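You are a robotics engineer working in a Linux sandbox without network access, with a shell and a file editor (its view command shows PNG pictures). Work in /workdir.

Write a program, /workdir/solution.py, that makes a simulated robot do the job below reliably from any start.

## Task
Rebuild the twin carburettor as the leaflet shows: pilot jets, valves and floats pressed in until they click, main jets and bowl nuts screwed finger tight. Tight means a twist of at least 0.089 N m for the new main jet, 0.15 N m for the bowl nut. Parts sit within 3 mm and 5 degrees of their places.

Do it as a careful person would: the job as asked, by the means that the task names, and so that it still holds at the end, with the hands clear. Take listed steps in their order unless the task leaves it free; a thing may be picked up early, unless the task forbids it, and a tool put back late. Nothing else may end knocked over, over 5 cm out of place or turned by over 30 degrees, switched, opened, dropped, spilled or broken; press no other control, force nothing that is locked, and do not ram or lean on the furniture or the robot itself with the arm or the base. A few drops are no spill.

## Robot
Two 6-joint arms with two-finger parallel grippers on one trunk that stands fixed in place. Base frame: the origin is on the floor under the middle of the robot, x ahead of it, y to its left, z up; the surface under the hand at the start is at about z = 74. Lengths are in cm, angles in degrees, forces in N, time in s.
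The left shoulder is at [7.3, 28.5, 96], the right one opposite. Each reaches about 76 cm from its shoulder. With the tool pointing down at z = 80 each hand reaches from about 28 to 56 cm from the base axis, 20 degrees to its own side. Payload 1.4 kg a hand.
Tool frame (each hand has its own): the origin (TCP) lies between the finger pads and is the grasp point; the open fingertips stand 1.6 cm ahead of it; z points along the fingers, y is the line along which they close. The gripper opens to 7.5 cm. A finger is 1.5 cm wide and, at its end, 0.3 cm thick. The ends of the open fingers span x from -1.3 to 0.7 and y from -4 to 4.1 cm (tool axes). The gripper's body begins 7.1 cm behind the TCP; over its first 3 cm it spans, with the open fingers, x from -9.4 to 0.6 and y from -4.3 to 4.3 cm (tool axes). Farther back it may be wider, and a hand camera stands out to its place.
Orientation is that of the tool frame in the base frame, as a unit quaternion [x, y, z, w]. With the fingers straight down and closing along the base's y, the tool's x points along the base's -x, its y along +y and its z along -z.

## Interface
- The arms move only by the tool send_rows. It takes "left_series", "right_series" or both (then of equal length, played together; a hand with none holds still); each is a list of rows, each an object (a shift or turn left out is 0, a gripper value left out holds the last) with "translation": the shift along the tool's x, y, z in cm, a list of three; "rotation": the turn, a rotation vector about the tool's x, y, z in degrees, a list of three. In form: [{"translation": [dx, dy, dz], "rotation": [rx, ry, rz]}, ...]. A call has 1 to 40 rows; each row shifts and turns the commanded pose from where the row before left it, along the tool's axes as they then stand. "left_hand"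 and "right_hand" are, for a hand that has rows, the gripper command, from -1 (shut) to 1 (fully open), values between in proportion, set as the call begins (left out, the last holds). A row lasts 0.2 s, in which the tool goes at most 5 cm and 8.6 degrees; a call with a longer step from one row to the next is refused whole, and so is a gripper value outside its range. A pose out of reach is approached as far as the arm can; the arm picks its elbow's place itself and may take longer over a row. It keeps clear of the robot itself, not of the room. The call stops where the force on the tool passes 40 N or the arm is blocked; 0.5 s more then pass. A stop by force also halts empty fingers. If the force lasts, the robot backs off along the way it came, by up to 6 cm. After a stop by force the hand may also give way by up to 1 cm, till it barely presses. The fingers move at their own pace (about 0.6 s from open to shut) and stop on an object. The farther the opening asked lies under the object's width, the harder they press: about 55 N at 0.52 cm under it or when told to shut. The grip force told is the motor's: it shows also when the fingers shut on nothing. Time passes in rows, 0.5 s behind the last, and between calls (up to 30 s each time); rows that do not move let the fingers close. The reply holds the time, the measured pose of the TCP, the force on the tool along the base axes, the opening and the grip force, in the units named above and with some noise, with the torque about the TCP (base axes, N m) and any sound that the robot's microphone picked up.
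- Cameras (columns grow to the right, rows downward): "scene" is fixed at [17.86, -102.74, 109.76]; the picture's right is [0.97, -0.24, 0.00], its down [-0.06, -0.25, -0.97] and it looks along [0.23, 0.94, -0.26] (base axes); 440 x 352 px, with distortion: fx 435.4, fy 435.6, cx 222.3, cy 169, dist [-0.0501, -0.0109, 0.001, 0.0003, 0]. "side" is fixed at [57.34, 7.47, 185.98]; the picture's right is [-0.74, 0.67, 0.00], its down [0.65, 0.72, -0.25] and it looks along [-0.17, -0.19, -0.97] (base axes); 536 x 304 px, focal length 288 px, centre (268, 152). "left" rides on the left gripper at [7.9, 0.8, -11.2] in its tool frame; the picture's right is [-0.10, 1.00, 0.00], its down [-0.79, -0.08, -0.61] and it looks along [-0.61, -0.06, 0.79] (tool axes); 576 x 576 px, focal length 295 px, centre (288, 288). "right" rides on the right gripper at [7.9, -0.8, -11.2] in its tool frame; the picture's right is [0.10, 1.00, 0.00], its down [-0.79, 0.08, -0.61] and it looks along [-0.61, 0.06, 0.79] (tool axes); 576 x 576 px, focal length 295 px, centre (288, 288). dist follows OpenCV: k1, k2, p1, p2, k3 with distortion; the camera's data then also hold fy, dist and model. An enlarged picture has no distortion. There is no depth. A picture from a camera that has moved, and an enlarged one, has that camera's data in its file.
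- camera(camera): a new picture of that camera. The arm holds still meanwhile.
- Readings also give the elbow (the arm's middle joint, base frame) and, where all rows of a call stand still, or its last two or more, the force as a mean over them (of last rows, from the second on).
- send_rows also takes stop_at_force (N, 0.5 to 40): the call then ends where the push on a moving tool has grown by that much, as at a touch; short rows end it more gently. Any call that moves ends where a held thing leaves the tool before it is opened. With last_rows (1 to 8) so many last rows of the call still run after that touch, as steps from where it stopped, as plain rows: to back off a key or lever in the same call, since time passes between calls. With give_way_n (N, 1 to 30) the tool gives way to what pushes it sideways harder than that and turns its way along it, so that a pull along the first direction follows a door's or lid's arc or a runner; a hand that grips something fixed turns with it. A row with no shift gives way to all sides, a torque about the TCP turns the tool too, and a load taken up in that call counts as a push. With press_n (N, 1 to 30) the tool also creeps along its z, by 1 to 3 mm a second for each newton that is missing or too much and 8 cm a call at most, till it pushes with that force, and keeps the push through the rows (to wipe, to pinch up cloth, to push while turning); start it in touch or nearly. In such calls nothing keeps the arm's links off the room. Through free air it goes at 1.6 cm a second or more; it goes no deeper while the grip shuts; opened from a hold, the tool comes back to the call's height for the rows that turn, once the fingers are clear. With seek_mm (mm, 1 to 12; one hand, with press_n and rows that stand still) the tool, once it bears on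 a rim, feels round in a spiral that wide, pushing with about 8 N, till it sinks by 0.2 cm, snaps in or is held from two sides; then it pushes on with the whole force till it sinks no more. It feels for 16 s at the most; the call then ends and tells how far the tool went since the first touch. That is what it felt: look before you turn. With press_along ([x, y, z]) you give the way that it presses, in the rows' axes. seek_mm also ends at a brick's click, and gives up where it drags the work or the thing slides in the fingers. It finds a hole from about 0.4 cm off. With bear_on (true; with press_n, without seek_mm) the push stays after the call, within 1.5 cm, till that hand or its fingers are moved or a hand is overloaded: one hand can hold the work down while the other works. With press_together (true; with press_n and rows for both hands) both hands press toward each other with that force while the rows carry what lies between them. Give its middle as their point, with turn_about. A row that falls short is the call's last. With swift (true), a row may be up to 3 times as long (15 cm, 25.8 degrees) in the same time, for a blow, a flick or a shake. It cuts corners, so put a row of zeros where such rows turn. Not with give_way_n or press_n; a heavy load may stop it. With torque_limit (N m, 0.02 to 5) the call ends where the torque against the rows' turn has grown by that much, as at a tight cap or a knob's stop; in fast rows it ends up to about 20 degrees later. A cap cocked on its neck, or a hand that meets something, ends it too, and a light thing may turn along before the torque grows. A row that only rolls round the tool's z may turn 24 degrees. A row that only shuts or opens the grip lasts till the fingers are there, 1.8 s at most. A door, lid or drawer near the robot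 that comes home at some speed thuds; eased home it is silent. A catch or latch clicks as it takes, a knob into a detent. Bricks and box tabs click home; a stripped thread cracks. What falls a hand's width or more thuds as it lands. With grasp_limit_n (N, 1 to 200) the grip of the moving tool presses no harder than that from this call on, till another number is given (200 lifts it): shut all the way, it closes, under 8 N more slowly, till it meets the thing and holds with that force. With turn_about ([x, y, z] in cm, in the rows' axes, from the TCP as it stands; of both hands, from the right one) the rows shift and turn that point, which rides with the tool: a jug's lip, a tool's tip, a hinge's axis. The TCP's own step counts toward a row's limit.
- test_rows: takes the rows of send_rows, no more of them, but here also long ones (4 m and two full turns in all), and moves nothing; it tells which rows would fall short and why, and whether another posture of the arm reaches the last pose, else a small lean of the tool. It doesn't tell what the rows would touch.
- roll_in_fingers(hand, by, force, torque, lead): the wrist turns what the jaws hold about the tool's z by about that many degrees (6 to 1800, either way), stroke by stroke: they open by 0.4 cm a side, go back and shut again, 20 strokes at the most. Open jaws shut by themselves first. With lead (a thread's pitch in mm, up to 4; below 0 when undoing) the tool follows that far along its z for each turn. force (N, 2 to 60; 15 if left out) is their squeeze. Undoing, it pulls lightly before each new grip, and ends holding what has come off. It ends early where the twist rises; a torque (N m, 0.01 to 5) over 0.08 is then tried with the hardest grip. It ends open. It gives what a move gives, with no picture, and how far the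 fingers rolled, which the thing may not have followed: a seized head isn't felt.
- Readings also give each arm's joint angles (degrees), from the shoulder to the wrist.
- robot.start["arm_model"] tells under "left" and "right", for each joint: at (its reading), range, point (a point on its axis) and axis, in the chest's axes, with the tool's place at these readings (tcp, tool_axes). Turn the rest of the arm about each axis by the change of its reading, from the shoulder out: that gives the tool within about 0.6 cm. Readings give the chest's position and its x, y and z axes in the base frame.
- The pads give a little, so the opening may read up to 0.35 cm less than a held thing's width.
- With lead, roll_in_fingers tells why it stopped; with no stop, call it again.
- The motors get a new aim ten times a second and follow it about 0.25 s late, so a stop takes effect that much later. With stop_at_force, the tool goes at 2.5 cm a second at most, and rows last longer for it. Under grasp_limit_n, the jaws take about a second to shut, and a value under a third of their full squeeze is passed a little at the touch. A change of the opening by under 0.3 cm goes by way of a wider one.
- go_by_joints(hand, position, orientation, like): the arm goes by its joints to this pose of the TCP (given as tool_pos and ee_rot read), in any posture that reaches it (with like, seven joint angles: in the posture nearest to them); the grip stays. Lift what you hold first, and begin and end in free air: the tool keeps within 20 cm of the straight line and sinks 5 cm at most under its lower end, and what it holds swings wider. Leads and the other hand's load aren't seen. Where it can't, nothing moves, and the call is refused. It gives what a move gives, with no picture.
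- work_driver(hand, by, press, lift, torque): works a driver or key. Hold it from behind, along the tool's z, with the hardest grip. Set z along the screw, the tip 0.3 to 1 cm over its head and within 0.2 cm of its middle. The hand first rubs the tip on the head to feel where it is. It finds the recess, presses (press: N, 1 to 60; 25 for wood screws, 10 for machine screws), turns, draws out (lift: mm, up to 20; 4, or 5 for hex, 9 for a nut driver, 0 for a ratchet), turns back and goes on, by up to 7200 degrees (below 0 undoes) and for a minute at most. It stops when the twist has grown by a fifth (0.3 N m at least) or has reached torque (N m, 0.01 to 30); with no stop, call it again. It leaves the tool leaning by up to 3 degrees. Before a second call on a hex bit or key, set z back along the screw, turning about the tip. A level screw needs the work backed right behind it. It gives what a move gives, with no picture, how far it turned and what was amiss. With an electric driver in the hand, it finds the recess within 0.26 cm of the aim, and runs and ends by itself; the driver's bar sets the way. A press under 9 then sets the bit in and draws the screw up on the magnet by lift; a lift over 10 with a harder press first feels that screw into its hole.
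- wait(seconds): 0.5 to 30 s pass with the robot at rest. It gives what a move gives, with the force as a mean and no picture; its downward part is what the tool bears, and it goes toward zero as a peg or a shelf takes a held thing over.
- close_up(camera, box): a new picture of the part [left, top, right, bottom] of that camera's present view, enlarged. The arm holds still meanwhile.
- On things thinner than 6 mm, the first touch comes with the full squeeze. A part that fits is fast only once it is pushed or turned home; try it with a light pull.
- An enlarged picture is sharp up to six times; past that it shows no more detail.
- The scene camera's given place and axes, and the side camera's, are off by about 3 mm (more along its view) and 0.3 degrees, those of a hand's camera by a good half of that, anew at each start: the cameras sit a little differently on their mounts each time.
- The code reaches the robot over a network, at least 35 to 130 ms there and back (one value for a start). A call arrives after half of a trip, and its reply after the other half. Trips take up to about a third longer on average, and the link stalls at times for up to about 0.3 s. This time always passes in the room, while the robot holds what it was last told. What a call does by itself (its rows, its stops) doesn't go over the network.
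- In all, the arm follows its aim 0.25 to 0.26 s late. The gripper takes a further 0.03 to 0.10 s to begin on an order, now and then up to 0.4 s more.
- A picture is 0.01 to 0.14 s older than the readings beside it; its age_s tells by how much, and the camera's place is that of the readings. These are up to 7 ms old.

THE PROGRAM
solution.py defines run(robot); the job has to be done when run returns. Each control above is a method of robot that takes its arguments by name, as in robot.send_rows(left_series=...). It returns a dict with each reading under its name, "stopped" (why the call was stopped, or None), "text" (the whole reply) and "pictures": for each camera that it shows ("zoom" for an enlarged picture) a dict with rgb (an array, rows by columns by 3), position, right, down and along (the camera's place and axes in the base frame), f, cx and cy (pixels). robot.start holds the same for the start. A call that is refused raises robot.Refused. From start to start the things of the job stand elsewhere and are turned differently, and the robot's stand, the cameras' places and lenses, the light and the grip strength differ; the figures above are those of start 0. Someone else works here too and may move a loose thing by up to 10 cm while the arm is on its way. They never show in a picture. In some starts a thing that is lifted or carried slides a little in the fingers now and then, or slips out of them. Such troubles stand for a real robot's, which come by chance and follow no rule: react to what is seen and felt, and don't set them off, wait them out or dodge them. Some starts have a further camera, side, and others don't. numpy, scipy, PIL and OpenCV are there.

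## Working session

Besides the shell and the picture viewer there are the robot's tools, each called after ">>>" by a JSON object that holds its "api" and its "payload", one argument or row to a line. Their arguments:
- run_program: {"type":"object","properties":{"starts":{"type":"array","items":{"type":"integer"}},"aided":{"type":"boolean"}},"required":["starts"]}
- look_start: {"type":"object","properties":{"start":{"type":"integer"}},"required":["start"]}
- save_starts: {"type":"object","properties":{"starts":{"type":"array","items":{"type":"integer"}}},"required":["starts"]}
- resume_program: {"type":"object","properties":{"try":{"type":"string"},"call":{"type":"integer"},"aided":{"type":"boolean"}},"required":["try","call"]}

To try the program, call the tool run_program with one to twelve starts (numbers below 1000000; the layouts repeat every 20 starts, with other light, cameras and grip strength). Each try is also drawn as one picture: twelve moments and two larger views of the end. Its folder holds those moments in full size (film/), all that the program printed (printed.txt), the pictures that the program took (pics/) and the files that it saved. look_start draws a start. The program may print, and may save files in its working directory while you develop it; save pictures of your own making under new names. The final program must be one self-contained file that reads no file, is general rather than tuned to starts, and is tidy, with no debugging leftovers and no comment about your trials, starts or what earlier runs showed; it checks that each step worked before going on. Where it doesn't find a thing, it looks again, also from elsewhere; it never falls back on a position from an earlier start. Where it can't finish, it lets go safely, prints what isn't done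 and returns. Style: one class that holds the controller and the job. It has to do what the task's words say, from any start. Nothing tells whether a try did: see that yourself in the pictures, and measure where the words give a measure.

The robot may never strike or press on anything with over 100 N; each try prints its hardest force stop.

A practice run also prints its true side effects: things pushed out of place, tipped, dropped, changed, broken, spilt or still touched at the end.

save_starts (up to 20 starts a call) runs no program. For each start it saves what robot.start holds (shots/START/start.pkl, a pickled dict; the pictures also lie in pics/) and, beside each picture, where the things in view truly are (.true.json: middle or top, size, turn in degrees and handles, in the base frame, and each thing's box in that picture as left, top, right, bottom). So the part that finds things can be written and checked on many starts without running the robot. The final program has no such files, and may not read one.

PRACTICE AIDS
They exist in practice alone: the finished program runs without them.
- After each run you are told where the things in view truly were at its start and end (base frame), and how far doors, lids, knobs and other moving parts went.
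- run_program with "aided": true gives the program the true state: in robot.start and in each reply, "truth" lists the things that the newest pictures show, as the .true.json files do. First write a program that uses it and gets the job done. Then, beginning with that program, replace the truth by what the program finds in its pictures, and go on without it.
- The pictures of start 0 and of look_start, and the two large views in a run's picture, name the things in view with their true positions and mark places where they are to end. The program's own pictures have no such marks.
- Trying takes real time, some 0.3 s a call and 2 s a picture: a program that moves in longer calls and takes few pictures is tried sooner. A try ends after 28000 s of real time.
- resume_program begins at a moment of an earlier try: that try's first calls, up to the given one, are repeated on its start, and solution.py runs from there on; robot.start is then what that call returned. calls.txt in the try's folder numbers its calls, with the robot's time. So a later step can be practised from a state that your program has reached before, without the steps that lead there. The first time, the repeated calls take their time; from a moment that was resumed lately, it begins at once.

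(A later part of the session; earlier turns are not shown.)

```bash
cd /workdir; ls -R runs; cut -c1-600 runs/002_start0/printed.txt; cat runs/002_start0/calls.txt
```

```text
runs:
002_start0

runs/002_start0:
calls.txt
film
film.png
pics
printed.txt
solution.py

runs/002_start0/film:
00_0s.png
01_0s.png
02_0s.png
03_0s.png
04_0s.png
05_0s.png
06_3s.png
07_3s.png
08_3s.png
09_3s.png
10_3s.png
11_3s.png

runs/002_start0/pics:
000_left.json
000_left.png
000_right.json
000_right.png
000_scene.json
000_scene.png
000_side.json
000_side.png
001_zoom.json
001_zoom.png
002_zoom.json
002_zoom.png
003_zoom.json
003_zoom.png
004_zoom.json
004_zoom.png
005_zoom.json
005_zoom.png
006_zoom.json
006_zoom.png
008_right.json
008_right.png
009_zoom.json
009_zoom.png
['Refused', 'start']
dict_keys(['stopped', 'text', 'clock', 'left_tool_pos', 'left_ee_rot', 'left_contact_force', 'left_ft_torque', 'left_opening', 'left_gripper_force', 'left_joint angles', 'left_elbow', 'right_tool_pos', 'right_ee_rot', 'right_contact_force', 'right_ft_torque', 'right_opening', 'right_gripper_force', 'right_joint angles', 'right_elbow', 'chest position', 'chest axes', 'truth', 'pictures', 'arm_model'])
[{'name': 'twin carburettor', 'centre': [48.5, -12.5, 80.2], 'size': [22.4, 12.4, 12.4], 'yaw': -84.0, 'tilt': 0, 'foot_top_z': [74.0, 86.4]}, {'name': 'emulsion tube', 'centre': [34.5, -1.5, 75.6], 'size': [1.1, 1.1, 3.2], 'yaw': 40.0, 'tilt': 0, 'foot_top_z': [74.0, 77.2]}, {'name': 'bowl gasket', 'centre': [52.8, 9.0, 75.9], 'size': [6.6, 10.4, 0.2], 'yaw': -90.0, 'tilt': 0, 'foot_top_z': [75.8, 76.0]}, {'name': 'carburettor bowl', 'centre': [52.8, 19.0, 76.5], 'size': [6.6, 10.4, 3.5], 'yaw': -90.0, 'tilt': 0, 'foot_top_z': [74.8, 78.3]}, {'name': 'emulsion tube', 'centre': [42.3, -45.9, 7
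2.39 times; it has an f, cx and cy of its own 0.7649035453796387
{'position': array([  17.86, -102.74,  109.76]), 'right': array([ 0.9715, -0.2369,  0.    ]), 'down': array([-0.0613, -0.2515, -0.9659]), 'along': array([ 0.2288,  0.9384, -0.2589]), 'f': 1039.6, 'cx': -76.5, 'cy': 239.8, 'age_s': 0.024, 'rgb': (351, 440, 3)}
1.2202777862548828
{'position': array([ 21.61, -26.92, 110.61]), 'right': array([-0.0956,  0.9954,  0.0041]), 'down': array([0.7903, 0.0734, 0.6083]), 'along': array([ 0.6052,  0.0614, -0.7938]), 'f': 848.5, 'cx': -253.4, 'cy': -207.4, 'age_s': 0.048, 'rgb': (576, 576, 3)}
{'position': array([ 19.4 ,   2.34, 110.64]), 'right': array([0.0993, 0.9951, 0.0013]), 'down': array([ 0.7835, -0.079 ,  0.6164]), 'along': array([ 0.6134, -0.0602, -0.7875]), 'f': 1767.8, 'cx': 708.0, 'cy': 678.0, 'age_s': 0.026, 'rgb': (576, 576, 3)}
clock: 2.8
left_tool_pos: [27.33, 1.52, 99.4]
left_ee_rot: [0.001, 1.0, 0.0, 0.003]
left_contact_force: [0.6, -0.9, -0.1]
left_ft_torque: [-0.01, 0.02, 0.0]
left_opening: 7.51
left_gripper_force: 0.0
left_joint angles: [48.0, 25.4, 0.0, 70.1, 84.2, 90.3, 47.9]
left_elbow: [14.9, 20.09, 119.81]
right_tool_pos: [27.75, -14.08, 105.04]
right_ee_rot: [0.0, 0.935, 0.002, 0.356]
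right_contact_force: [1.1, 0.3, 0.8]
right_ft_torque: [-0.04, -0.01, 0.03]
right_opening: 7.51
right_gripper_force: 0.0
right_joint angles: [48.5, -20.3, 0.0, 110.4, 59.2, 119.7, 40.2]
right_elbow: [1.3, -35.28, 120.79]
right joints allow a turn about the tool's z of: [80.0, -170.0]
chest position: [-0.02, 0.01, 96.0]
chest axes: [[1.0, 0.0, 0.0], [0.0, 1.0, 0.0], [0.0, 0.0, 1.0]] dict_keys([]) 4.247877359390259
taken 5.580262899398804
[{'name': 'twin carburettor', 'centre': [48.5, -12.5, 80.2], 'size': [22.4, 12.4, 12.4], 'yaw': -84.0, 'tilt': 0, 'foot_top_z': [74.0, 86.4]}, {'name': 'emulsion tube', 'centre': [34.5, -1.5, 75.6], 'size': [1.1, 1.1, 3.2], 'yaw': 40.0, 'tilt': 0, 'foot_top_z': [74.0, 77.2]}, {'name': 'bowl gasket', 'centre': [52.8, 9.0, 75.9], 'size': [6.6, 10.4, 0.2], 'yaw': -90.0, 'tilt': 0, 'foot_top_z': [75.8, 76.0]}, {'name': 'carburettor bowl', 'centre': [52.8, 19.0, 76.5], 'size': [6.6, 10.4, 3.5], 'yaw': -90.0, 'tilt': 0, 'foot_top_z': [74.8, 78.3]}, {'name': 'emulsion tube', 'centre': [42.3, -45.9, 7
1 0.1 s close_up
2 0.3 s close_up
3 0.4 s close_up
4 0.6 s close_up
5 0.7 s close_up
6 0.9 s close_up
7 2.8 s send_rows
8 3.0 s camera
9 3.1 s close_up
```

View /workdir/runs/002_start0/film.png

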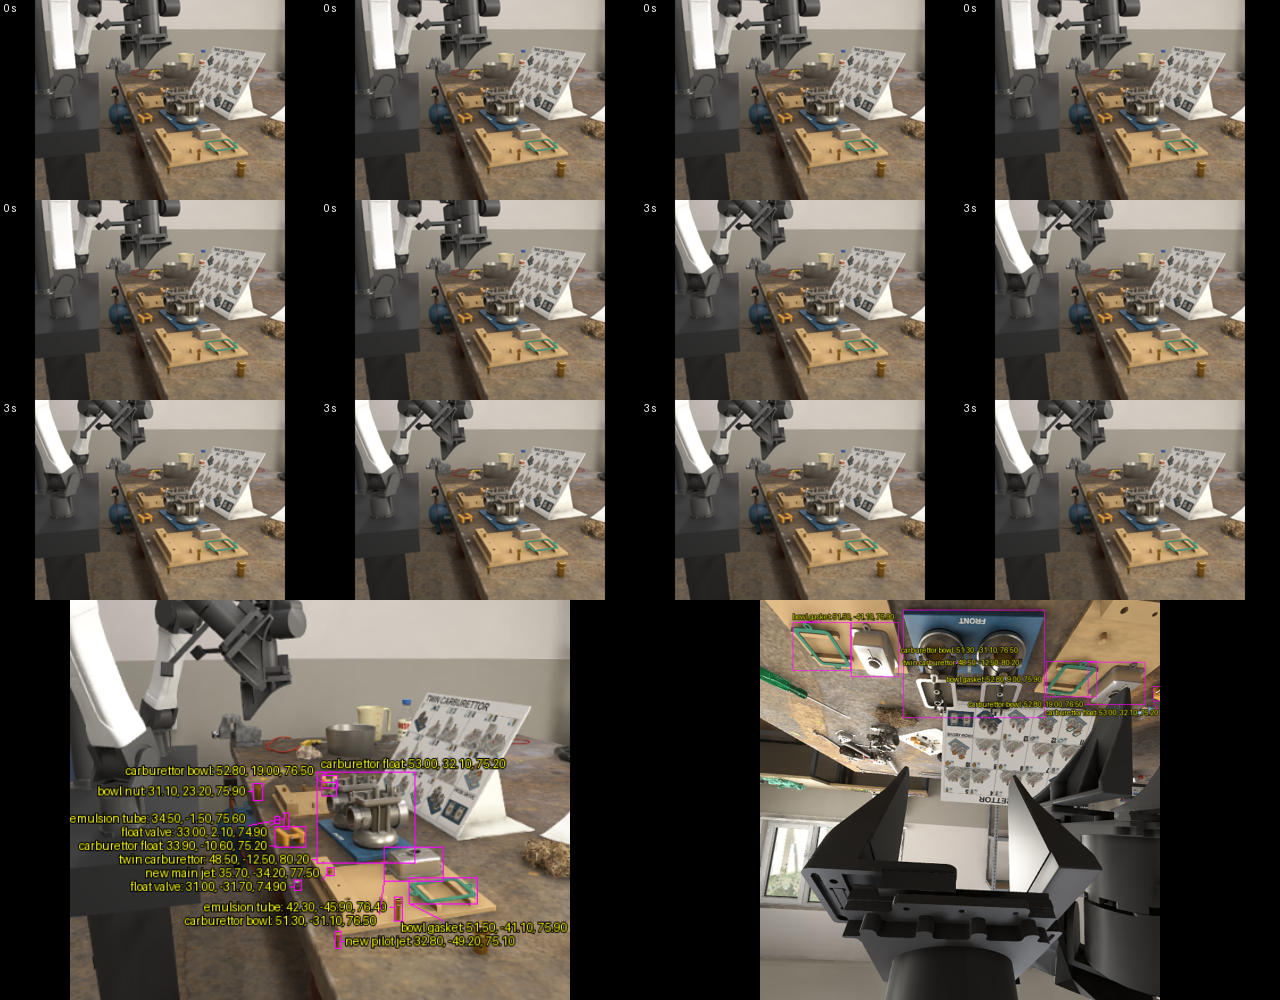

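```bash
cd /workdir; cat > solution.py <<'E'
import numpy as np, time, pickle
from scipy.spatial.transform import Rotation as R
def run(robot):
    r=robot.send_rows(left_series=[{'translation':[0,3,0]}]*8)
    r=robot.send_rows(right_series=[{'translation':[-0.6,3.2,-1]}]*6+[{'rotation':[0,-4,0]}]*6)
    r=robot.send_rows(right_series=[{'rotation':[0,-4,0]}]*8)
    print(r['text'])
    r=robot.camera(camera='right')
    r=robot.close_up(camera='right',box=[180,60,440,320])
    for y in (70,130,190):
        for x in (190,260,330):
            r=robot.close_up(camera='right',box=[x,y,x+96,y+96])
E
```

```text
(no output)
```

>>> {"api": "run_program", "payload": {
  "starts": [0],
  "aided": true
}}

```text
start 0: the program ran to its end; ended at 8 s after 14 calls; force stops 0; side effects: none; picture: runs/003_start0/film.png
truly, at the start (base frame, cm): twin carburettor middle [48.5, -12.5, 80.2], turned -84.0 degrees; emulsion tube middle [34.5, -1.5, 75.6], turned 40.0 degrees; bowl gasket middle [52.8, 9.0, 75.9], turned -90.0 degrees; carburettor bowl middle [52.8, 19.0, 76.5], turned -90.0 degrees; emulsion tube middle [42.3, -45.9, 76.4], turned -88.0 degrees; bowl gasket middle [51.5, -41.1, 75.9], turned -89.0 degrees; carburettor bowl middle [51.3, -31.1, 76.5], turned -89.0 degrees; new main jet middle [37.2, 16.2, 77.5], turned -90.0 degrees; new pilot jet middle [44.2, 25.9, 75.1], turned 86.0 degrees; float valve middle [33.0, 2.1, 74.9], turned -16.0 degrees; carburettor float middle [53.0, 32.1, 75.2], turned 165.0 degrees; bowl nut middle [31.1, 23.2, 75.9], turned -47.0 degrees; new main jet middle [35.7, -34.2, 77.5], turned -89.0 degrees; new pilot jet middle [32.8, -49.2, 75.1], turned 151.0 degrees; float valve middle [31.0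, -31.7, 74.9], turned -65.0 degrees; carburettor float middle [33.9, -10.6, 75.2], turned -166.0 degrees
truly, at the end (base frame, cm): twin carburettor middle [48.5, -12.5, 80.2], turned -84.0 degrees; emulsion tube middle [34.5, -1.5, 75.6], turned 40.0 degrees; bowl gasket middle [52.8, 9.0, 75.9], turned -90.0 degrees; carburettor bowl middle [52.8, 19.0, 76.5], turned -90.0 degrees; emulsion tube middle [42.3, -45.9, 76.4], turned -88.0 degrees; bowl gasket middle [51.5, -41.1, 75.9], turned -89.0 degrees; carburettor bowl middle [51.3, -31.1, 76.5], turned -89.0 degrees; new main jet middle [37.2, 16.2, 77.5], turned -90.0 degrees; new pilot jet middle [44.2, 25.9, 75.1], turned 86.0 degrees; float valve middle [33.0, 2.1, 74.9], turned -16.0 degrees; carburettor float middle [53.0, 32.1, 75.2], turned 165.0 degrees; bowl nut middle [31.1, 23.2, 75.9], turned -47.0 degrees; new main jet middle [35.7, -34.2, 77.5], turned -89.0 degrees; new pilot jet middle [32.8, -49.2, 75.1], turned 151.0 degrees; float valve middle [31.0, -31.7, 74.9], turned -65.0 degrees; carburettor float middle [33.9, -10.6, 75.2], turned -166.0 degrees
clock: 6.0
left_tool_pos: [27.52, 25.58, 99.38]
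left_ee_rot: [0.0, 1.0, 0.004, 0.003]
left_contact_force: [0.6, -0.8, 0.2]
left_ft_torque: [0.0, -0.02, 0.0]
left_opening: 7.51
left_gripper_force: 0.0
left_joint angles: [10.0, -2.2, 0.0, 103.6, 78.4, 90.5, 10.0]
left_elbow: [6.9, 29.79, 122.39]
right_tool_pos: [31.54, -15.05, 102.69]
right_ee_rot: [0.002, 0.962, 0.005, 0.271]
right_contact_force: [0.1, 0.7, 0.5]
right_ft_torque: [0.01, 0.04, 0.0]
right_opening: 7.51
right_gripper_force: 0.1
right_joint angles: [35.6, -10.7, 0.0, 105.8, 58.2, 107.3, 31.7]
right_elbow: [3.6, -31.69, 121.88]
right joints allow a turn about the tool's z of: [90.0, -160.0]
chest position: [-0.02, 0.01, 96.0]
chest axes: [[1.0, 0.0, 0.0], [0.0, 1.0, 0.0], [0.0, 0.0, 1.0]]
```

View /workdir/runs/002_start0/pics/002_zoom.png

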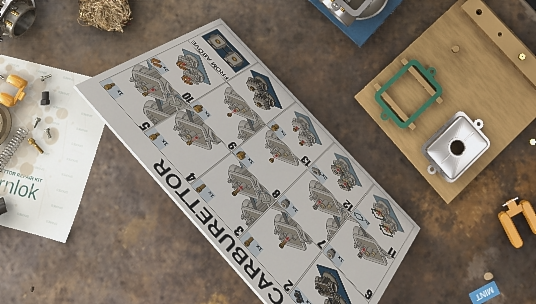

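View /workdir/runs/002_start0/pics/003_zoom.png

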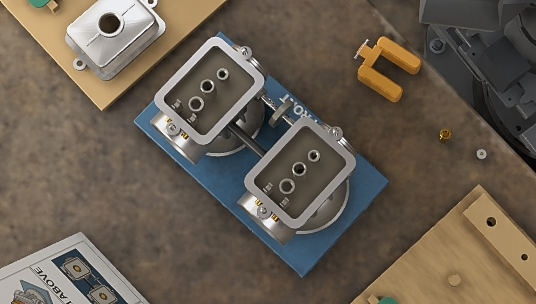

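```bash
cd /workdir; ls runs/003_start0/pics; python3 -c "
from PIL import Image
Image.open('runs/003_start0/pics/005_zoom.png').rotate(180).resize((1152,1152),Image.LANCZOS).save('pics/leaf.png')
"
```

```text
000_left.json
000_left.png
000_right.json
000_right.png
000_scene.json
000_scene.png
000_side.json
000_side.png
005_right.json
005_right.png
006_zoom.json
006_zoom.png
007_zoom.json
007_zoom.png
008_zoom.json
008_zoom.png
009_zoom.json
009_zoom.png
010_zoom.json
010_zoom.png
011_zoom.json
011_zoom.png
012_zoom.json
012_zoom.png
013_zoom.json
013_zoom.png
014_zoom.json
014_zoom.png
015_zoom.json
015_zoom.pngTraceback (most recent call last):
  File "<string>", line 3, in <module>
    Image.open('runs/003_start0/pics/005_zoom.png').rotate(180).resize((1152,1152),Image.LANCZOS).save('pics/leaf.png')
    ~~~~~~~~~~^^^^^^^^^^^^^^^^^^^^^^^^^^^^^^^^^^^^^
    fp = builtins.open(filename, "rb")
FileNotFoundError: [Errno 2] No such file or directory: 'runs/003_start0/pics/005_zoom.png'
```

View /workdir/pics/leaf.png

```text
The path /workdir/pics/leaf.png does not exist. Please provide a valid path.
```

```bash
cd /workdir; python3 -c "
from PIL import Image
Image.open('runs/003_start0/pics/006_zoom.png').rotate(180).resize((1152,1152),Image.LANCZOS).save('pics/leaf.png')
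"; cat runs/003_start0/calls.txt
```

```text
1 2.2 s send_rows
2 3.7 s send_rows
3 6.0 s send_rows
4 6.1 s camera
5 6.3 s close_up
6 6.4 s close_up
7 6.6 s close_up
8 6.7 s close_up
9 6.9 s close_up
10 7.0 s close_up
11 7.2 s close_up
12 7.4 s close_up
13 7.5 s close_up
14 7.7 s close_up
```

View /workdir/pics/leaf.png

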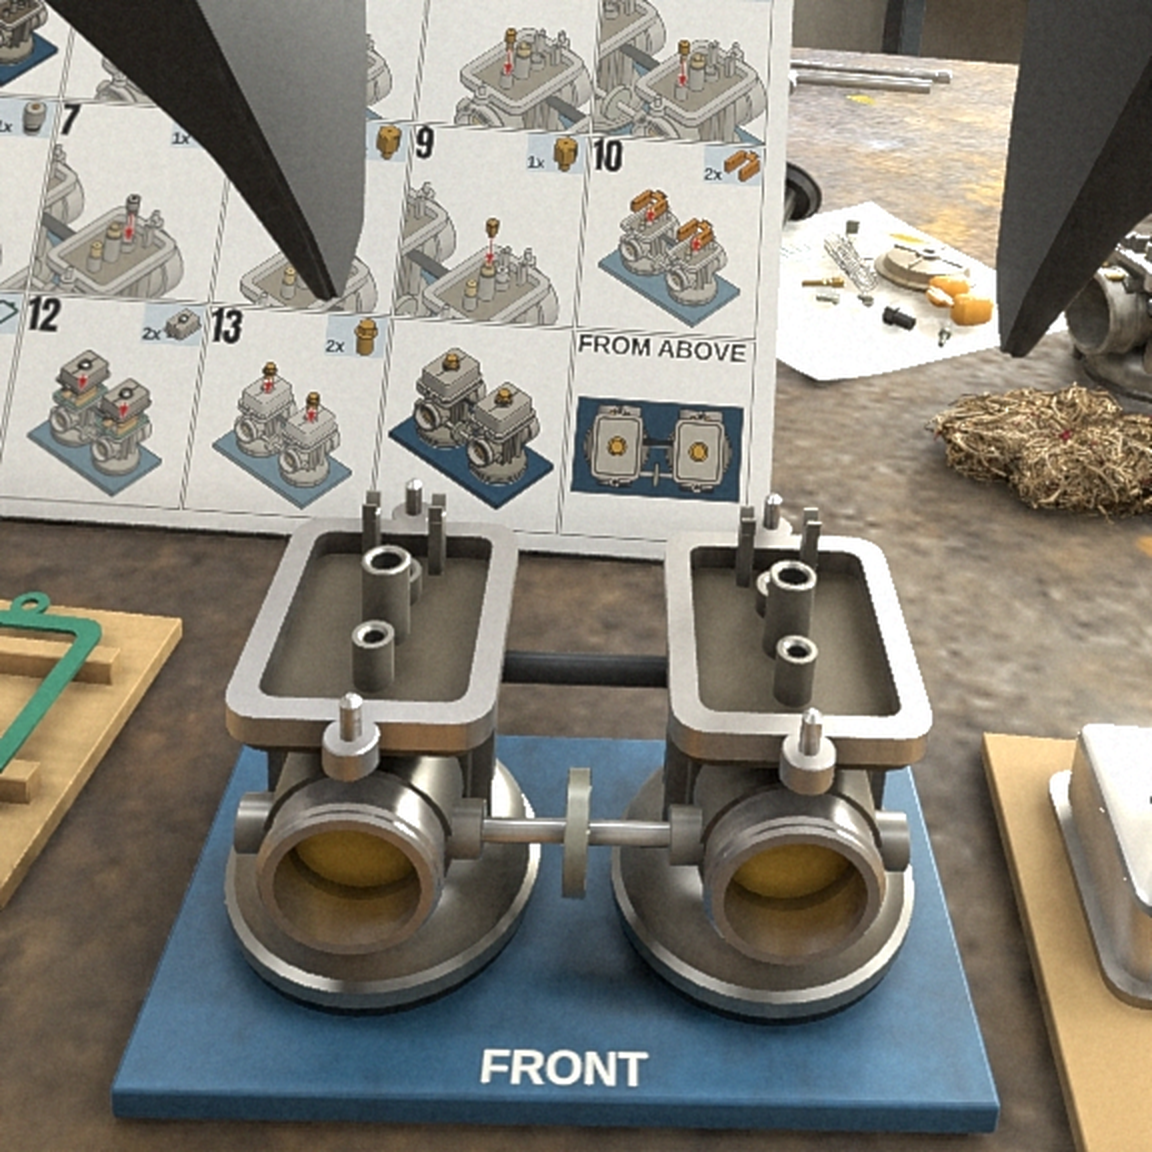

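```bash
cd /workdir; mkdir -p dev; cat > dev/explib.py <<'E'
import numpy as np, time, pickle, math
from scipy.spatial.transform import Rotation as R
from PIL import Image
np.set_printoptions(precision=2,suppress=True,linewidth=160)
DOWN=np.array([[-1,0,0],[0,1,0],[0,0,-1.]])
def ori(yaw=0,pitch=0,roll=0):
    return R.from_euler('z',yaw,degrees=True).as_matrix()@DOWN@R.from_euler('y',-pitch,degrees=True).as_matrix()@R.from_euler('x',roll,degrees=True).as_matrix()
class X:
    def __init__(s,robot):
        s.r=robot; s.last=robot.start
        s.cmd={h:(np.array(robot.start[h+'_tool_pos'],float),R.from_quat(robot.start[h+'_ee_rot']).as_matrix()) for h in('left','right')}
        s.log=[]
    def pose(s,h): return np.array(s.last[h+'_tool_pos'],float),R.from_quat(s.last[h+'_ee_rot']).as_matrix()
    def go(s,h,p=None,M=None,step=4,rstep=8,grip=None,still=0,frm=None,**kw):
        p0,M0=s.cmd[h] if frm is None else frm
        p=p0 if p is None else np.array(p,float); M=M0 if M is None else M
        rv=R.from_matrix(M0.T@M).as_rotvec(degrees=True)
        n=max(1,int(math.ceil(max(np.linalg.norm(p-p0)/step,np.linalg.norm(rv)/rstep))))
        rows=[];Mi=M0
        for i in range(n):
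            rows.append({'translation':(Mi.T@(p-p0)/n).tolist(),'rotation':(rv/n).tolist()})
            Mi=Mi@R.from_rotvec(rv/n,degrees=True).as_matrix()
        rows+=[{'translation':[0,0,0]}]*still
        a={h+'_series':rows}
        if grip is not None: a[h+'_hand']=grip
        s.last=s.r.send_rows(**a,**kw); s.cmd[h]=(p,M)
        q,N=s.pose(h)
        print(h,'cmd',p,'err',q-p,'rot',R.from_matrix(N@M.T).as_rotvec(degrees=True),'F',s.last[h+'_contact_force'],'T',s.last[h+'_ft_torque'],'op',s.last[h+'_opening'],s.last[h+'_gripper_force'],s.last['stopped'],s.last[h+'_joint angles'])
        return s.last
    def pic(s,cam,name=None,box=None):
        r=s.r.camera(camera=cam) if box is None else s.r.close_up(camera=cam,box=[float(b) for b in box])
        p=list(r['pictures'].values())[0]
        if name:
            Image.fromarray(p['rgb']).save(name+'.png')
            pickle.dump(dict(pic=p,truth=r.get('truth'),read={k:v for k,v in s.last.items() if k not in('pictures',)}),open(name+'.pkl','wb'))
        return p
def proj(p,X):
    d=np.asarray(X,float)-p['position']
    return np.stack([p['cx']+p['f']*(d@p['right'])/(d@p['along']),p['cy']+p['f']*(d@p['down'])/(d@p['along'])],-1)
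def boxat(uv,w=96,W=576,H=576):
    x=int(np.clip(uv[0]-w/2,0,W-w));y=int(np.clip(uv[1]-w/2,0,H-w));return [x,y,x+w,y+w]
E
cat dev/explib.py > solution.py; cat >> solution.py <<'E'
def run(robot):
    x=X(robot)
    T=robot.start['truth']
    x.go('left',[27,28,99])
    x.go('right',[40,-6,110],ori(0,62))
    p=x.pic('right','leaf')
    x.go('right',[44,-6,113],ori(0,70))
    p=x.pic('right','leaf2')
    x.pic('right','leaf3',[130,0,430,300])
    for i,y in enumerate((10,70,130)):
        for j,xx in enumerate((150,215,280,345)):
            x.pic('right',f'L{i}{j}',[xx,y,xx+96,y+96])
    x.go('right',[30,-26,99],ori(0,0))
    x.go('right',[34,-30,88],ori(0,0))
    p=x.pic('right','a')
    for k in (4,12,13,14,15):
        x.pic('right',f'a{k}',boxat(proj(p,T[k]['centre'])))
E
```

```text
(no output)
```

>>> {"api": "run_program", "payload": {
  "starts": [0],
  "aided": true
}}

```text
start 0: the program ran to its end; ended at 17 s after 26 calls; force stops 0; side effects: none; picture: runs/004_start0/film.png
truly, at the start (base frame, cm): twin carburettor middle [48.5, -12.5, 80.2], turned -84.0 degrees; emulsion tube middle [34.5, -1.5, 75.6], turned 40.0 degrees; bowl gasket middle [52.8, 9.0, 75.9], turned -90.0 degrees; carburettor bowl middle [52.8, 19.0, 76.5], turned -90.0 degrees; emulsion tube middle [42.3, -45.9, 76.4], turned -88.0 degrees; bowl gasket middle [51.5, -41.1, 75.9], turned -89.0 degrees; carburettor bowl middle [51.3, -31.1, 76.5], turned -89.0 degrees; new main jet middle [37.2, 16.2, 77.5], turned -90.0 degrees; new pilot jet middle [44.2, 25.9, 75.1], turned 86.0 degrees; float valve middle [33.0, 2.1, 74.9], turned -16.0 degrees; carburettor float middle [53.0, 32.1, 75.2], turned 165.0 degrees; bowl nut middle [31.1, 23.2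, 75.9], turned -47.0 degrees; new main jet middle [35.7, -34.2, 77.5], turned -89.0 degrees; new pilot jet middle [32.8, -49.2, 75.1], turned 151.0 degrees; float valve middle [31.0, -31.7, 74.9], turned -65.0 degrees; carburettor float middle [33.9, -10.6, 75.2], turned -166.0 degrees
truly, at the end (base frame, cm): twin carburettor middle [48.5, -12.5, 80.2], turned -84.0 degrees; emulsion tube middle [34.5, -1.5, 75.6], turned 40.0 degrees; bowl gasket middle [52.8, 9.0, 75.9], turned -90.0 degrees; carburettor bowl middle [52.8, 19.0, 76.5], turned -90.0 degrees; emulsion tube middle [42.3, -45.9, 76.4], turned -88.0 degrees; bowl gasket middle [51.5, -41.1, 75.9], turned -89.0 degrees; carburettor bowl middle [51.3, -31.1, 76.5], turned -89.0 degrees; new main jet middle [37.2, 16.2, 77.5], turned -90.0 degrees; new pilot jet middle [44.2, 25.9, 75.1], turned 86.0 degrees; float valve middle [33.0, 2.1, 74.9], turned -16.0 degrees; carburettor float middle [53.0, 32.1, 75.2], turned 165.0 degrees; bowl nut middle [31.1, 23.2, 75.9], turned -47.0 degrees; new main jet middle [35.7, -34.2, 77.5], turned -89.0 degrees; new pilot jet middle [32.8, -49.2, 75.1], turned 151.0 degrees; float valve middle [31.0, -31.7, 74.9], turned -65.0 degrees; carburettor float middle [33.9, -10.6, 75.2], turned -166.0 degrees
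left cmd [27. 28. 99.] err [ 0.16  0.14 -0.08] rot [ 0.46 -0.    0.12] F [-0.6, -1.2, -0.5] T [0.06, -0.01, 0.04] op 7.51 0.1 None [4.5, -3.7, 0.0, 106.0, 77.4, 90.5, 4.5]
right cmd [ 40.  -6. 110.] err [-0.18 -0.02 -0.03] rot [0.1  0.25 0.06] F [-1.7, -1.0, -2.2] T [0.0, 0.01, 0.04] op 7.51 0.2 None [48.4, -1.4, 0.0, 96.2, 34.1, 131.3, 28.0]
right cmd [ 44.  -6. 113.] err [-0.32  0.22 -0.15] rot [ 0.07 -0.05 -0.09] F [-1.4, -1.0, 0.0] T [-0.01, 0.01, -0.03] op 7.51 0.0 None [45.8, 0.6, 0.0, 94.7, 22.3, 132.3, 19.5]
right cmd [ 30. -26.  99.] err [-0.05  0.13  0.09] rot [-0.34 -0.46 -0.23] F [1.7, 0.3, 0.7] T [-0.02, 0.02, -0.06] op 7.51 0.0 None [8.5, 2.6, 0.0, 99.3, 77.6, 90.5, 8.7]
right cmd [ 34. -30.  88.] err [0.26 0.   0.25] rot [-0.57 -0.46 -0.11] F [0.5, -0.4, -0.1] T [0.01, 0.06, 0.01] op 7.51 0.2 None [0.3, 15.2, 0.0, 109.9, 54.4, 90.6, 0.5]
```

```bash
cd /workdir; ls runs/004_start0; cat > dev/mont.py <<'E'
import sys
from PIL import Image, ImageDraw
def mont(out,files,cols,size,rot=0):
    ims=[Image.open(f).convert('RGB').rotate(rot) for f in files]
    w=size;h=int(size*ims[0].height/ims[0].width)
    rows=(len(ims)+cols-1)//cols
    M=Image.new('RGB',(cols*w,rows*h))
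    for i,im in enumerate(ims):
        im=im.resize((w,h),Image.LANCZOS); ImageDraw.Draw(im).text((3,3),files[i].split('/')[-1][:-4],fill=(255,255,0))
        M.paste(im,(i%cols*w,i//cols*h))
    M.save(out,quality=90)
if __name__=='__main__':
    mont(sys.argv[1],sys.argv[5:],int(sys.argv[2]),int(sys.argv[3]),int(sys.argv[4]))
E
d=runs/004_start0; python3 dev/mont.py pics/m.jpg 3 500 180 $d/leaf.png $d/leaf2.png $d/leaf3.png;  python3 dev/mont.py pics/m2.jpg 3 500 180 $d/a.png $d/a4.png $d/a12.png $d/a13.png $d/a14.png $d/a15.png
```

```text
L00.pkl
L00.png
L01.pkl
L01.png
L02.pkl
L02.png
L03.pkl
L03.png
L10.pkl
L10.png
L11.pkl
L11.png
L12.pkl
L12.png
L13.pkl
L13.png
L20.pkl
L20.png
L21.pkl
L21.png
L22.pkl
L22.png
L23.pkl
L23.png
a.pkl
a.png
a12.pkl
a12.png
a13.pkl
a13.png
a14.pkl
a14.png
a15.pkl
a15.png
a4.pkl
a4.png
calls.txt
film
film.png
leaf.pkl
leaf.png
leaf2.pkl
leaf2.png
leaf3.pkl
leaf3.png
pics
printed.txt
solution.py
```

View /workdir/pics/m.jpg

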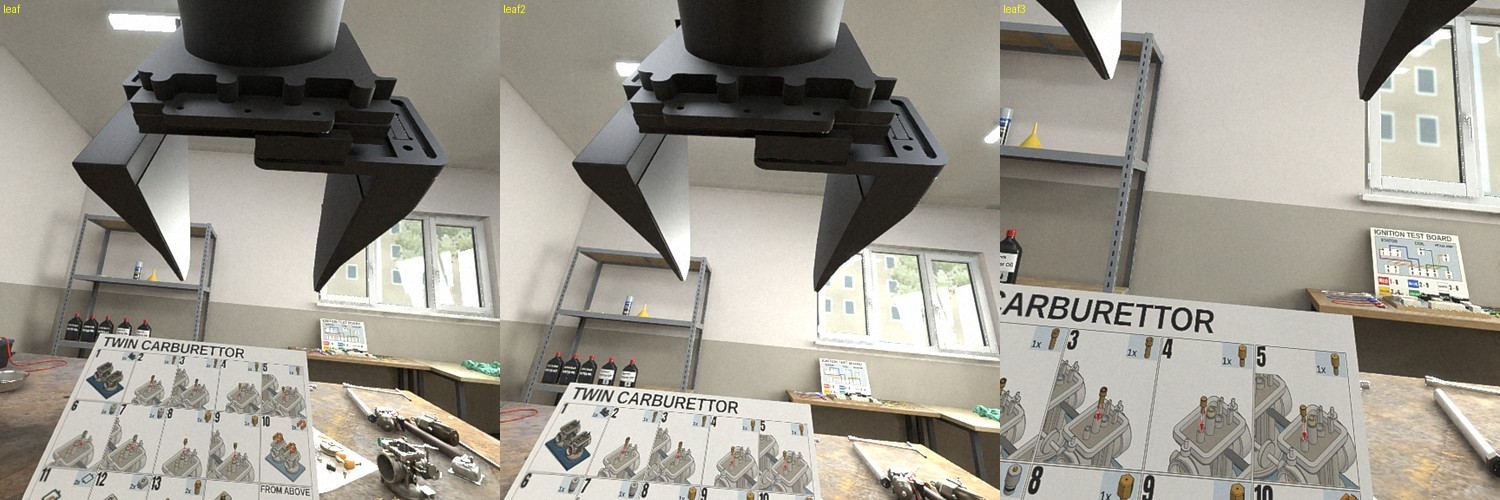

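View /workdir/pics/m2.jpg

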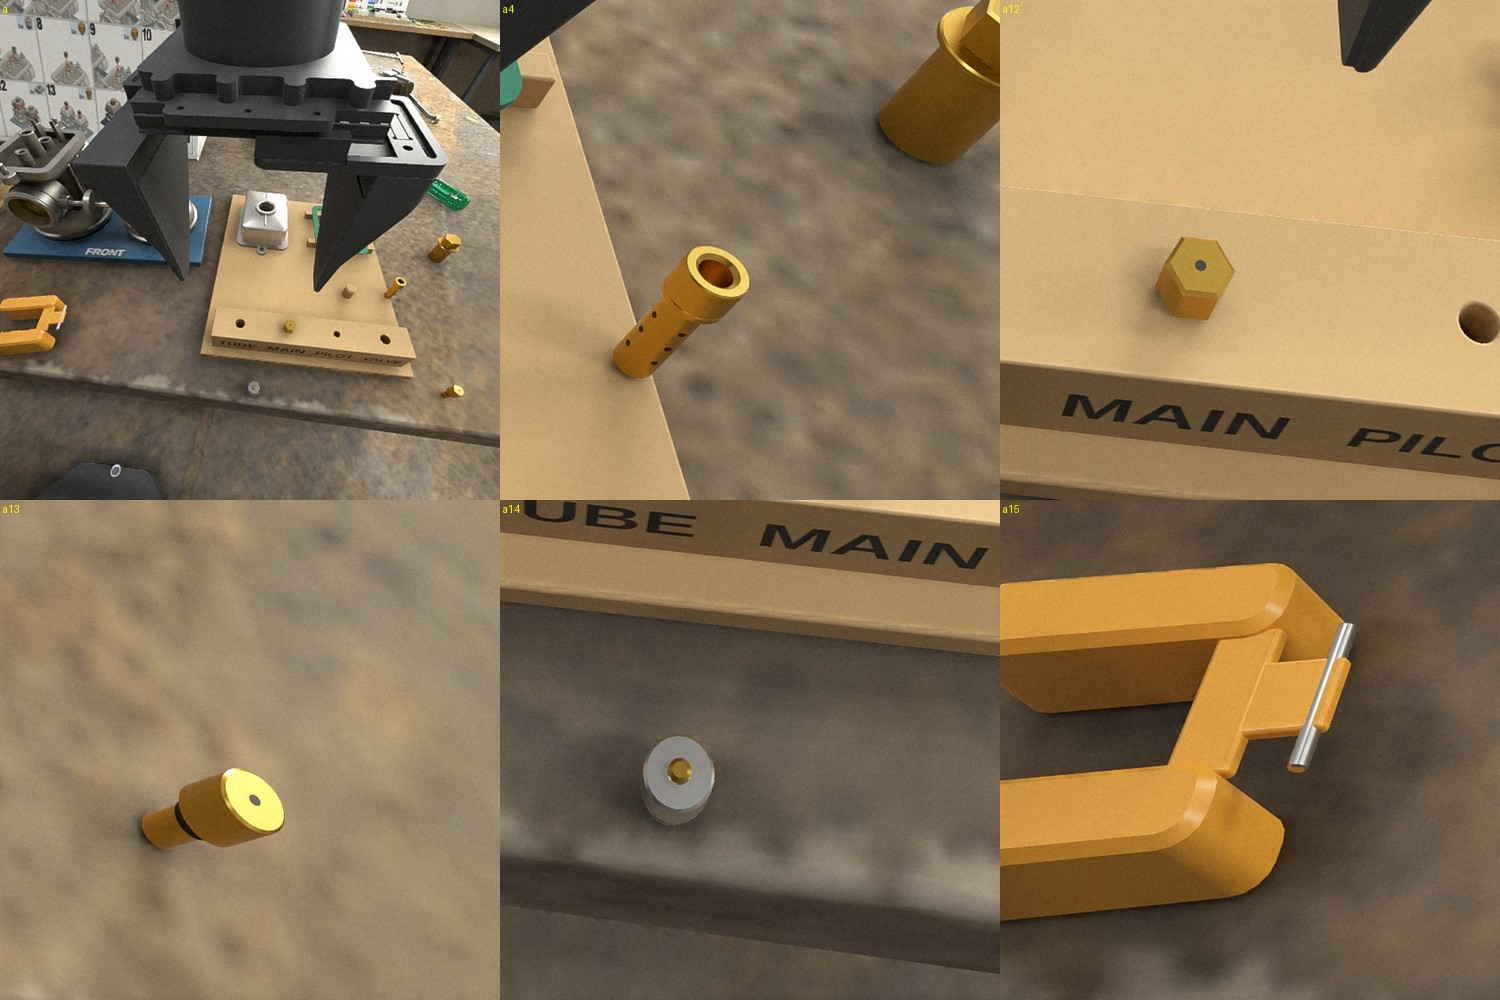

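```bash
cd /workdir
python3 - <<'E'
from PIL import Image, ImageDraw
M=Image.new('RGB',(4*440,5*300))
for s in range(20):
    im=Image.open(f'shots/{s}/pics/000_right.png').crop((0,30,576,423)).rotate(180).resize((440,300),Image.LANCZOS)
    ImageDraw.Draw(im).text((3,3),str(s),fill=(255,255,0))
    M.paste(im,(s%4*440,s//4*300))
M.save('pics/m.jpg',quality=88)
E
```

```text
(no output)
```

View /workdir/pics/m.jpg

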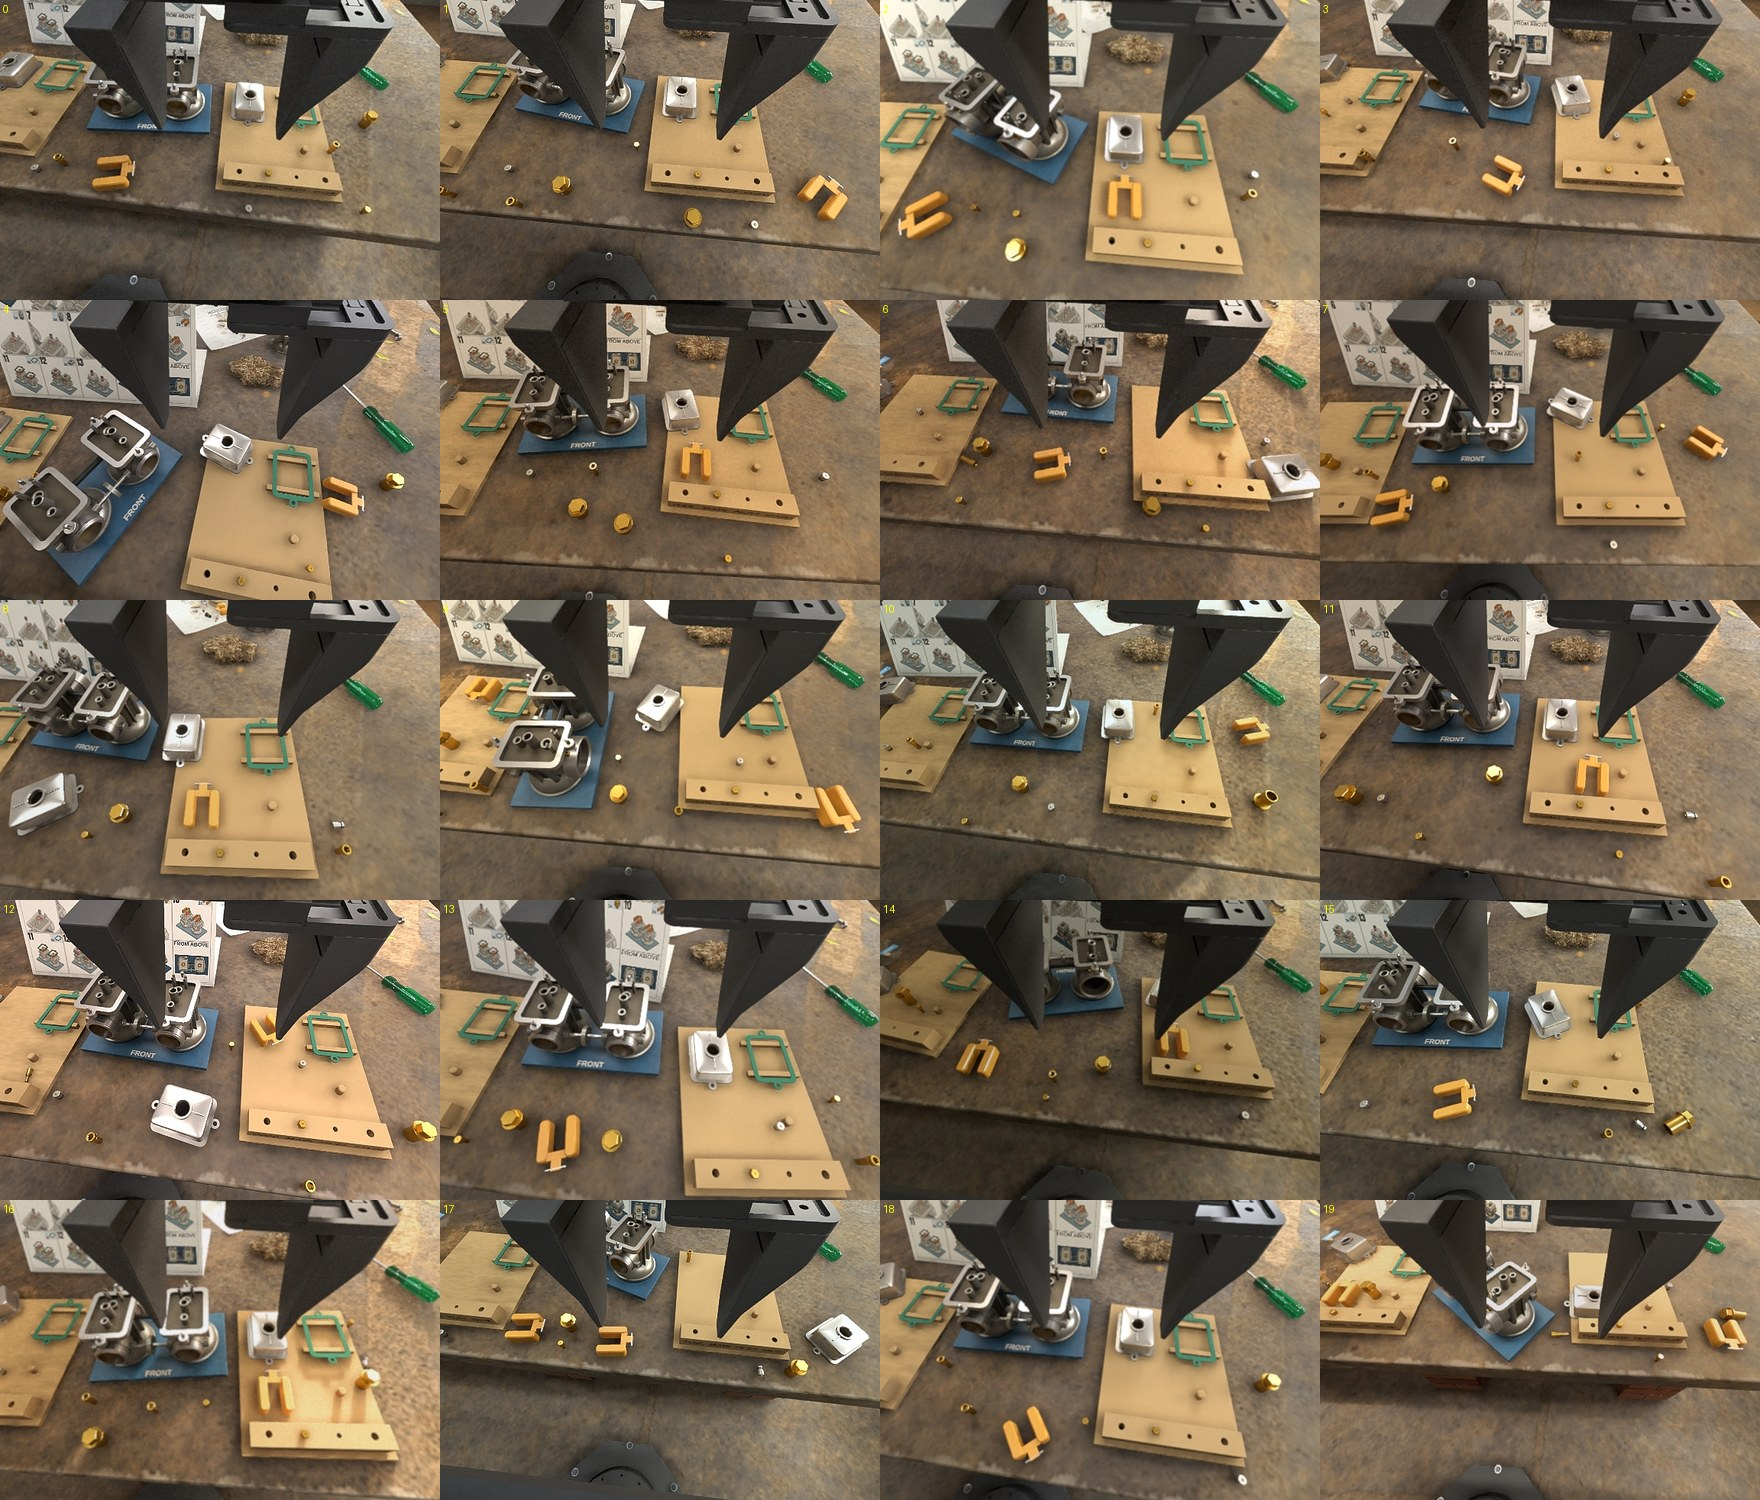

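```bash
cd /workdir
python3 - <<'E'
import pickle,numpy as np
from scipy.spatial.transform import Rotation as R
np.set_printoptions(precision=3,suppress=True,linewidth=160)
# bring the model to zero readings
for s in (0,5,9):
  d=pickle.load(open(f'shots/{s}/start.pkl','rb'))
  for h in('left','right'):
    m=d['arm_model'][h]
    idx=[0,1,3,4,5,6]
    P=np.array(m['point'])[idx];A=np.array(m['axis'])[idx];at=np.array(m['at'])[idx]
    q=np.array([0,0,90,0,90,0.])
    M=np.eye(3);t=np.zeros(3);PP=[];AA=[]
    for i in range(6):
        PP.append(M@P[i]+t);AA.append(M@A[i])
        r=R.from_rotvec(A[i]/np.linalg.norm(A[i])*(q[i]-at[i]),degrees=True).as_matrix()
        t=t+M@(P[i]-r@P[i]);M=M@r
    print(s,h);print(np.c_[np.array(PP),np.array(AA)]);print(M@m['tcp']+t,(M@np.array(m['tool_axes']).T).T.ravel())
E
```

```text
0 left
[[ 6.    30.    -4.09   0.     0.    -1.   ]
 [ 8.004 30.    -0.    -0.     1.     0.   ]
 [ 8.002 29.995 26.401 -0.     1.    -0.   ]
 [32.506 29.995 32.396 -0.     1.     0.   ]
 [39.903 29.999 36.337 -0.    -0.     1.   ]
 [43.436 29.995 32.392 -1.    -0.    -0.   ]]
[56.529 30.    27.991] [ 0. -0. -1. -0.  1. -0.  1.  0.  0.]
0 right
[[  6.    -30.     -4.09    0.      0.      1.   ]
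 [  7.998 -29.997   0.      0.      1.      0.   ]
 [  8.001 -29.999  26.399   0.      1.     -0.   ]
 [ 32.502 -29.998  32.401   0.      1.     -0.   ]
 [ 39.906 -30.001  36.346   0.     -0.     -1.   ]
 [ 43.432 -30.004  32.396   1.     -0.      0.   ]]
[ 56.532 -30.001  28.004] [ 0.  0. -1.  0.  1.  0.  1. -0.  0.]
5 left
[[ 6.    30.    -4.09   0.     0.    -1.   ]
 [ 8.001 29.999  0.     0.     1.     0.   ]
 [ 7.997 29.997 26.394  0.     1.     0.   ]
 [32.501 30.    32.397  0.     1.     0.   ]
 [39.899 29.998 36.343  0.    -0.     1.   ]
 [43.431 29.997 32.397 -1.     0.     0.   ]]
[56.537 30.    28.003] [-0.  0. -1. -0.  1.  0.  1. -0. -0.]
5 right
[[  6.    -30.     -4.09    0.      0.      1.   ]
 [  8.004 -30.001  -0.      0.      1.      0.   ]
 [  8.001 -29.999  26.403   0.      1.      0.   ]
 [ 32.495 -29.999  32.404   0.      1.      0.   ]
 [ 39.899 -30.002  36.36    0.     -0.     -1.   ]
 [ 43.425 -30.001  32.407   1.     -0.     -0.   ]]
[ 56.528 -30.007  28.012] [-0. -0. -1.  0.  1. -0.  1. -0. -0.]
9 left
[[ 6.    30.    -4.09   0.     0.    -1.   ]
 [ 7.995 29.997  0.    -0.     1.     0.   ]
 [ 7.994 29.995 26.405 -0.     1.     0.   ]
 [32.502 29.997 32.405 -0.     1.     0.   ]
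 [39.91  29.998 36.356 -0.    -0.     1.   ]
 [43.433 30.002 32.404 -1.    -0.    -0.   ]]
[56.539 30.002 28.005] [ 0. -0. -1. -0.  1. -0.  1.  0.  0.]
9 right
[[  6.    -30.     -4.09    0.      0.      1.   ]
 [  8.001 -30.002   0.      0.      1.      0.   ]
 [  8.004 -29.996  26.403   0.      1.      0.   ]
 [ 32.5   -30.     32.405   0.      1.     -0.   ]
 [ 39.906 -29.998  36.361  -0.      0.     -1.   ]
 [ 43.43  -29.997  32.403   1.     -0.     -0.   ]]
[ 56.533 -30.002  28.002] [-0.  0. -1.  0.  1. -0.  1. -0. -0.]
```

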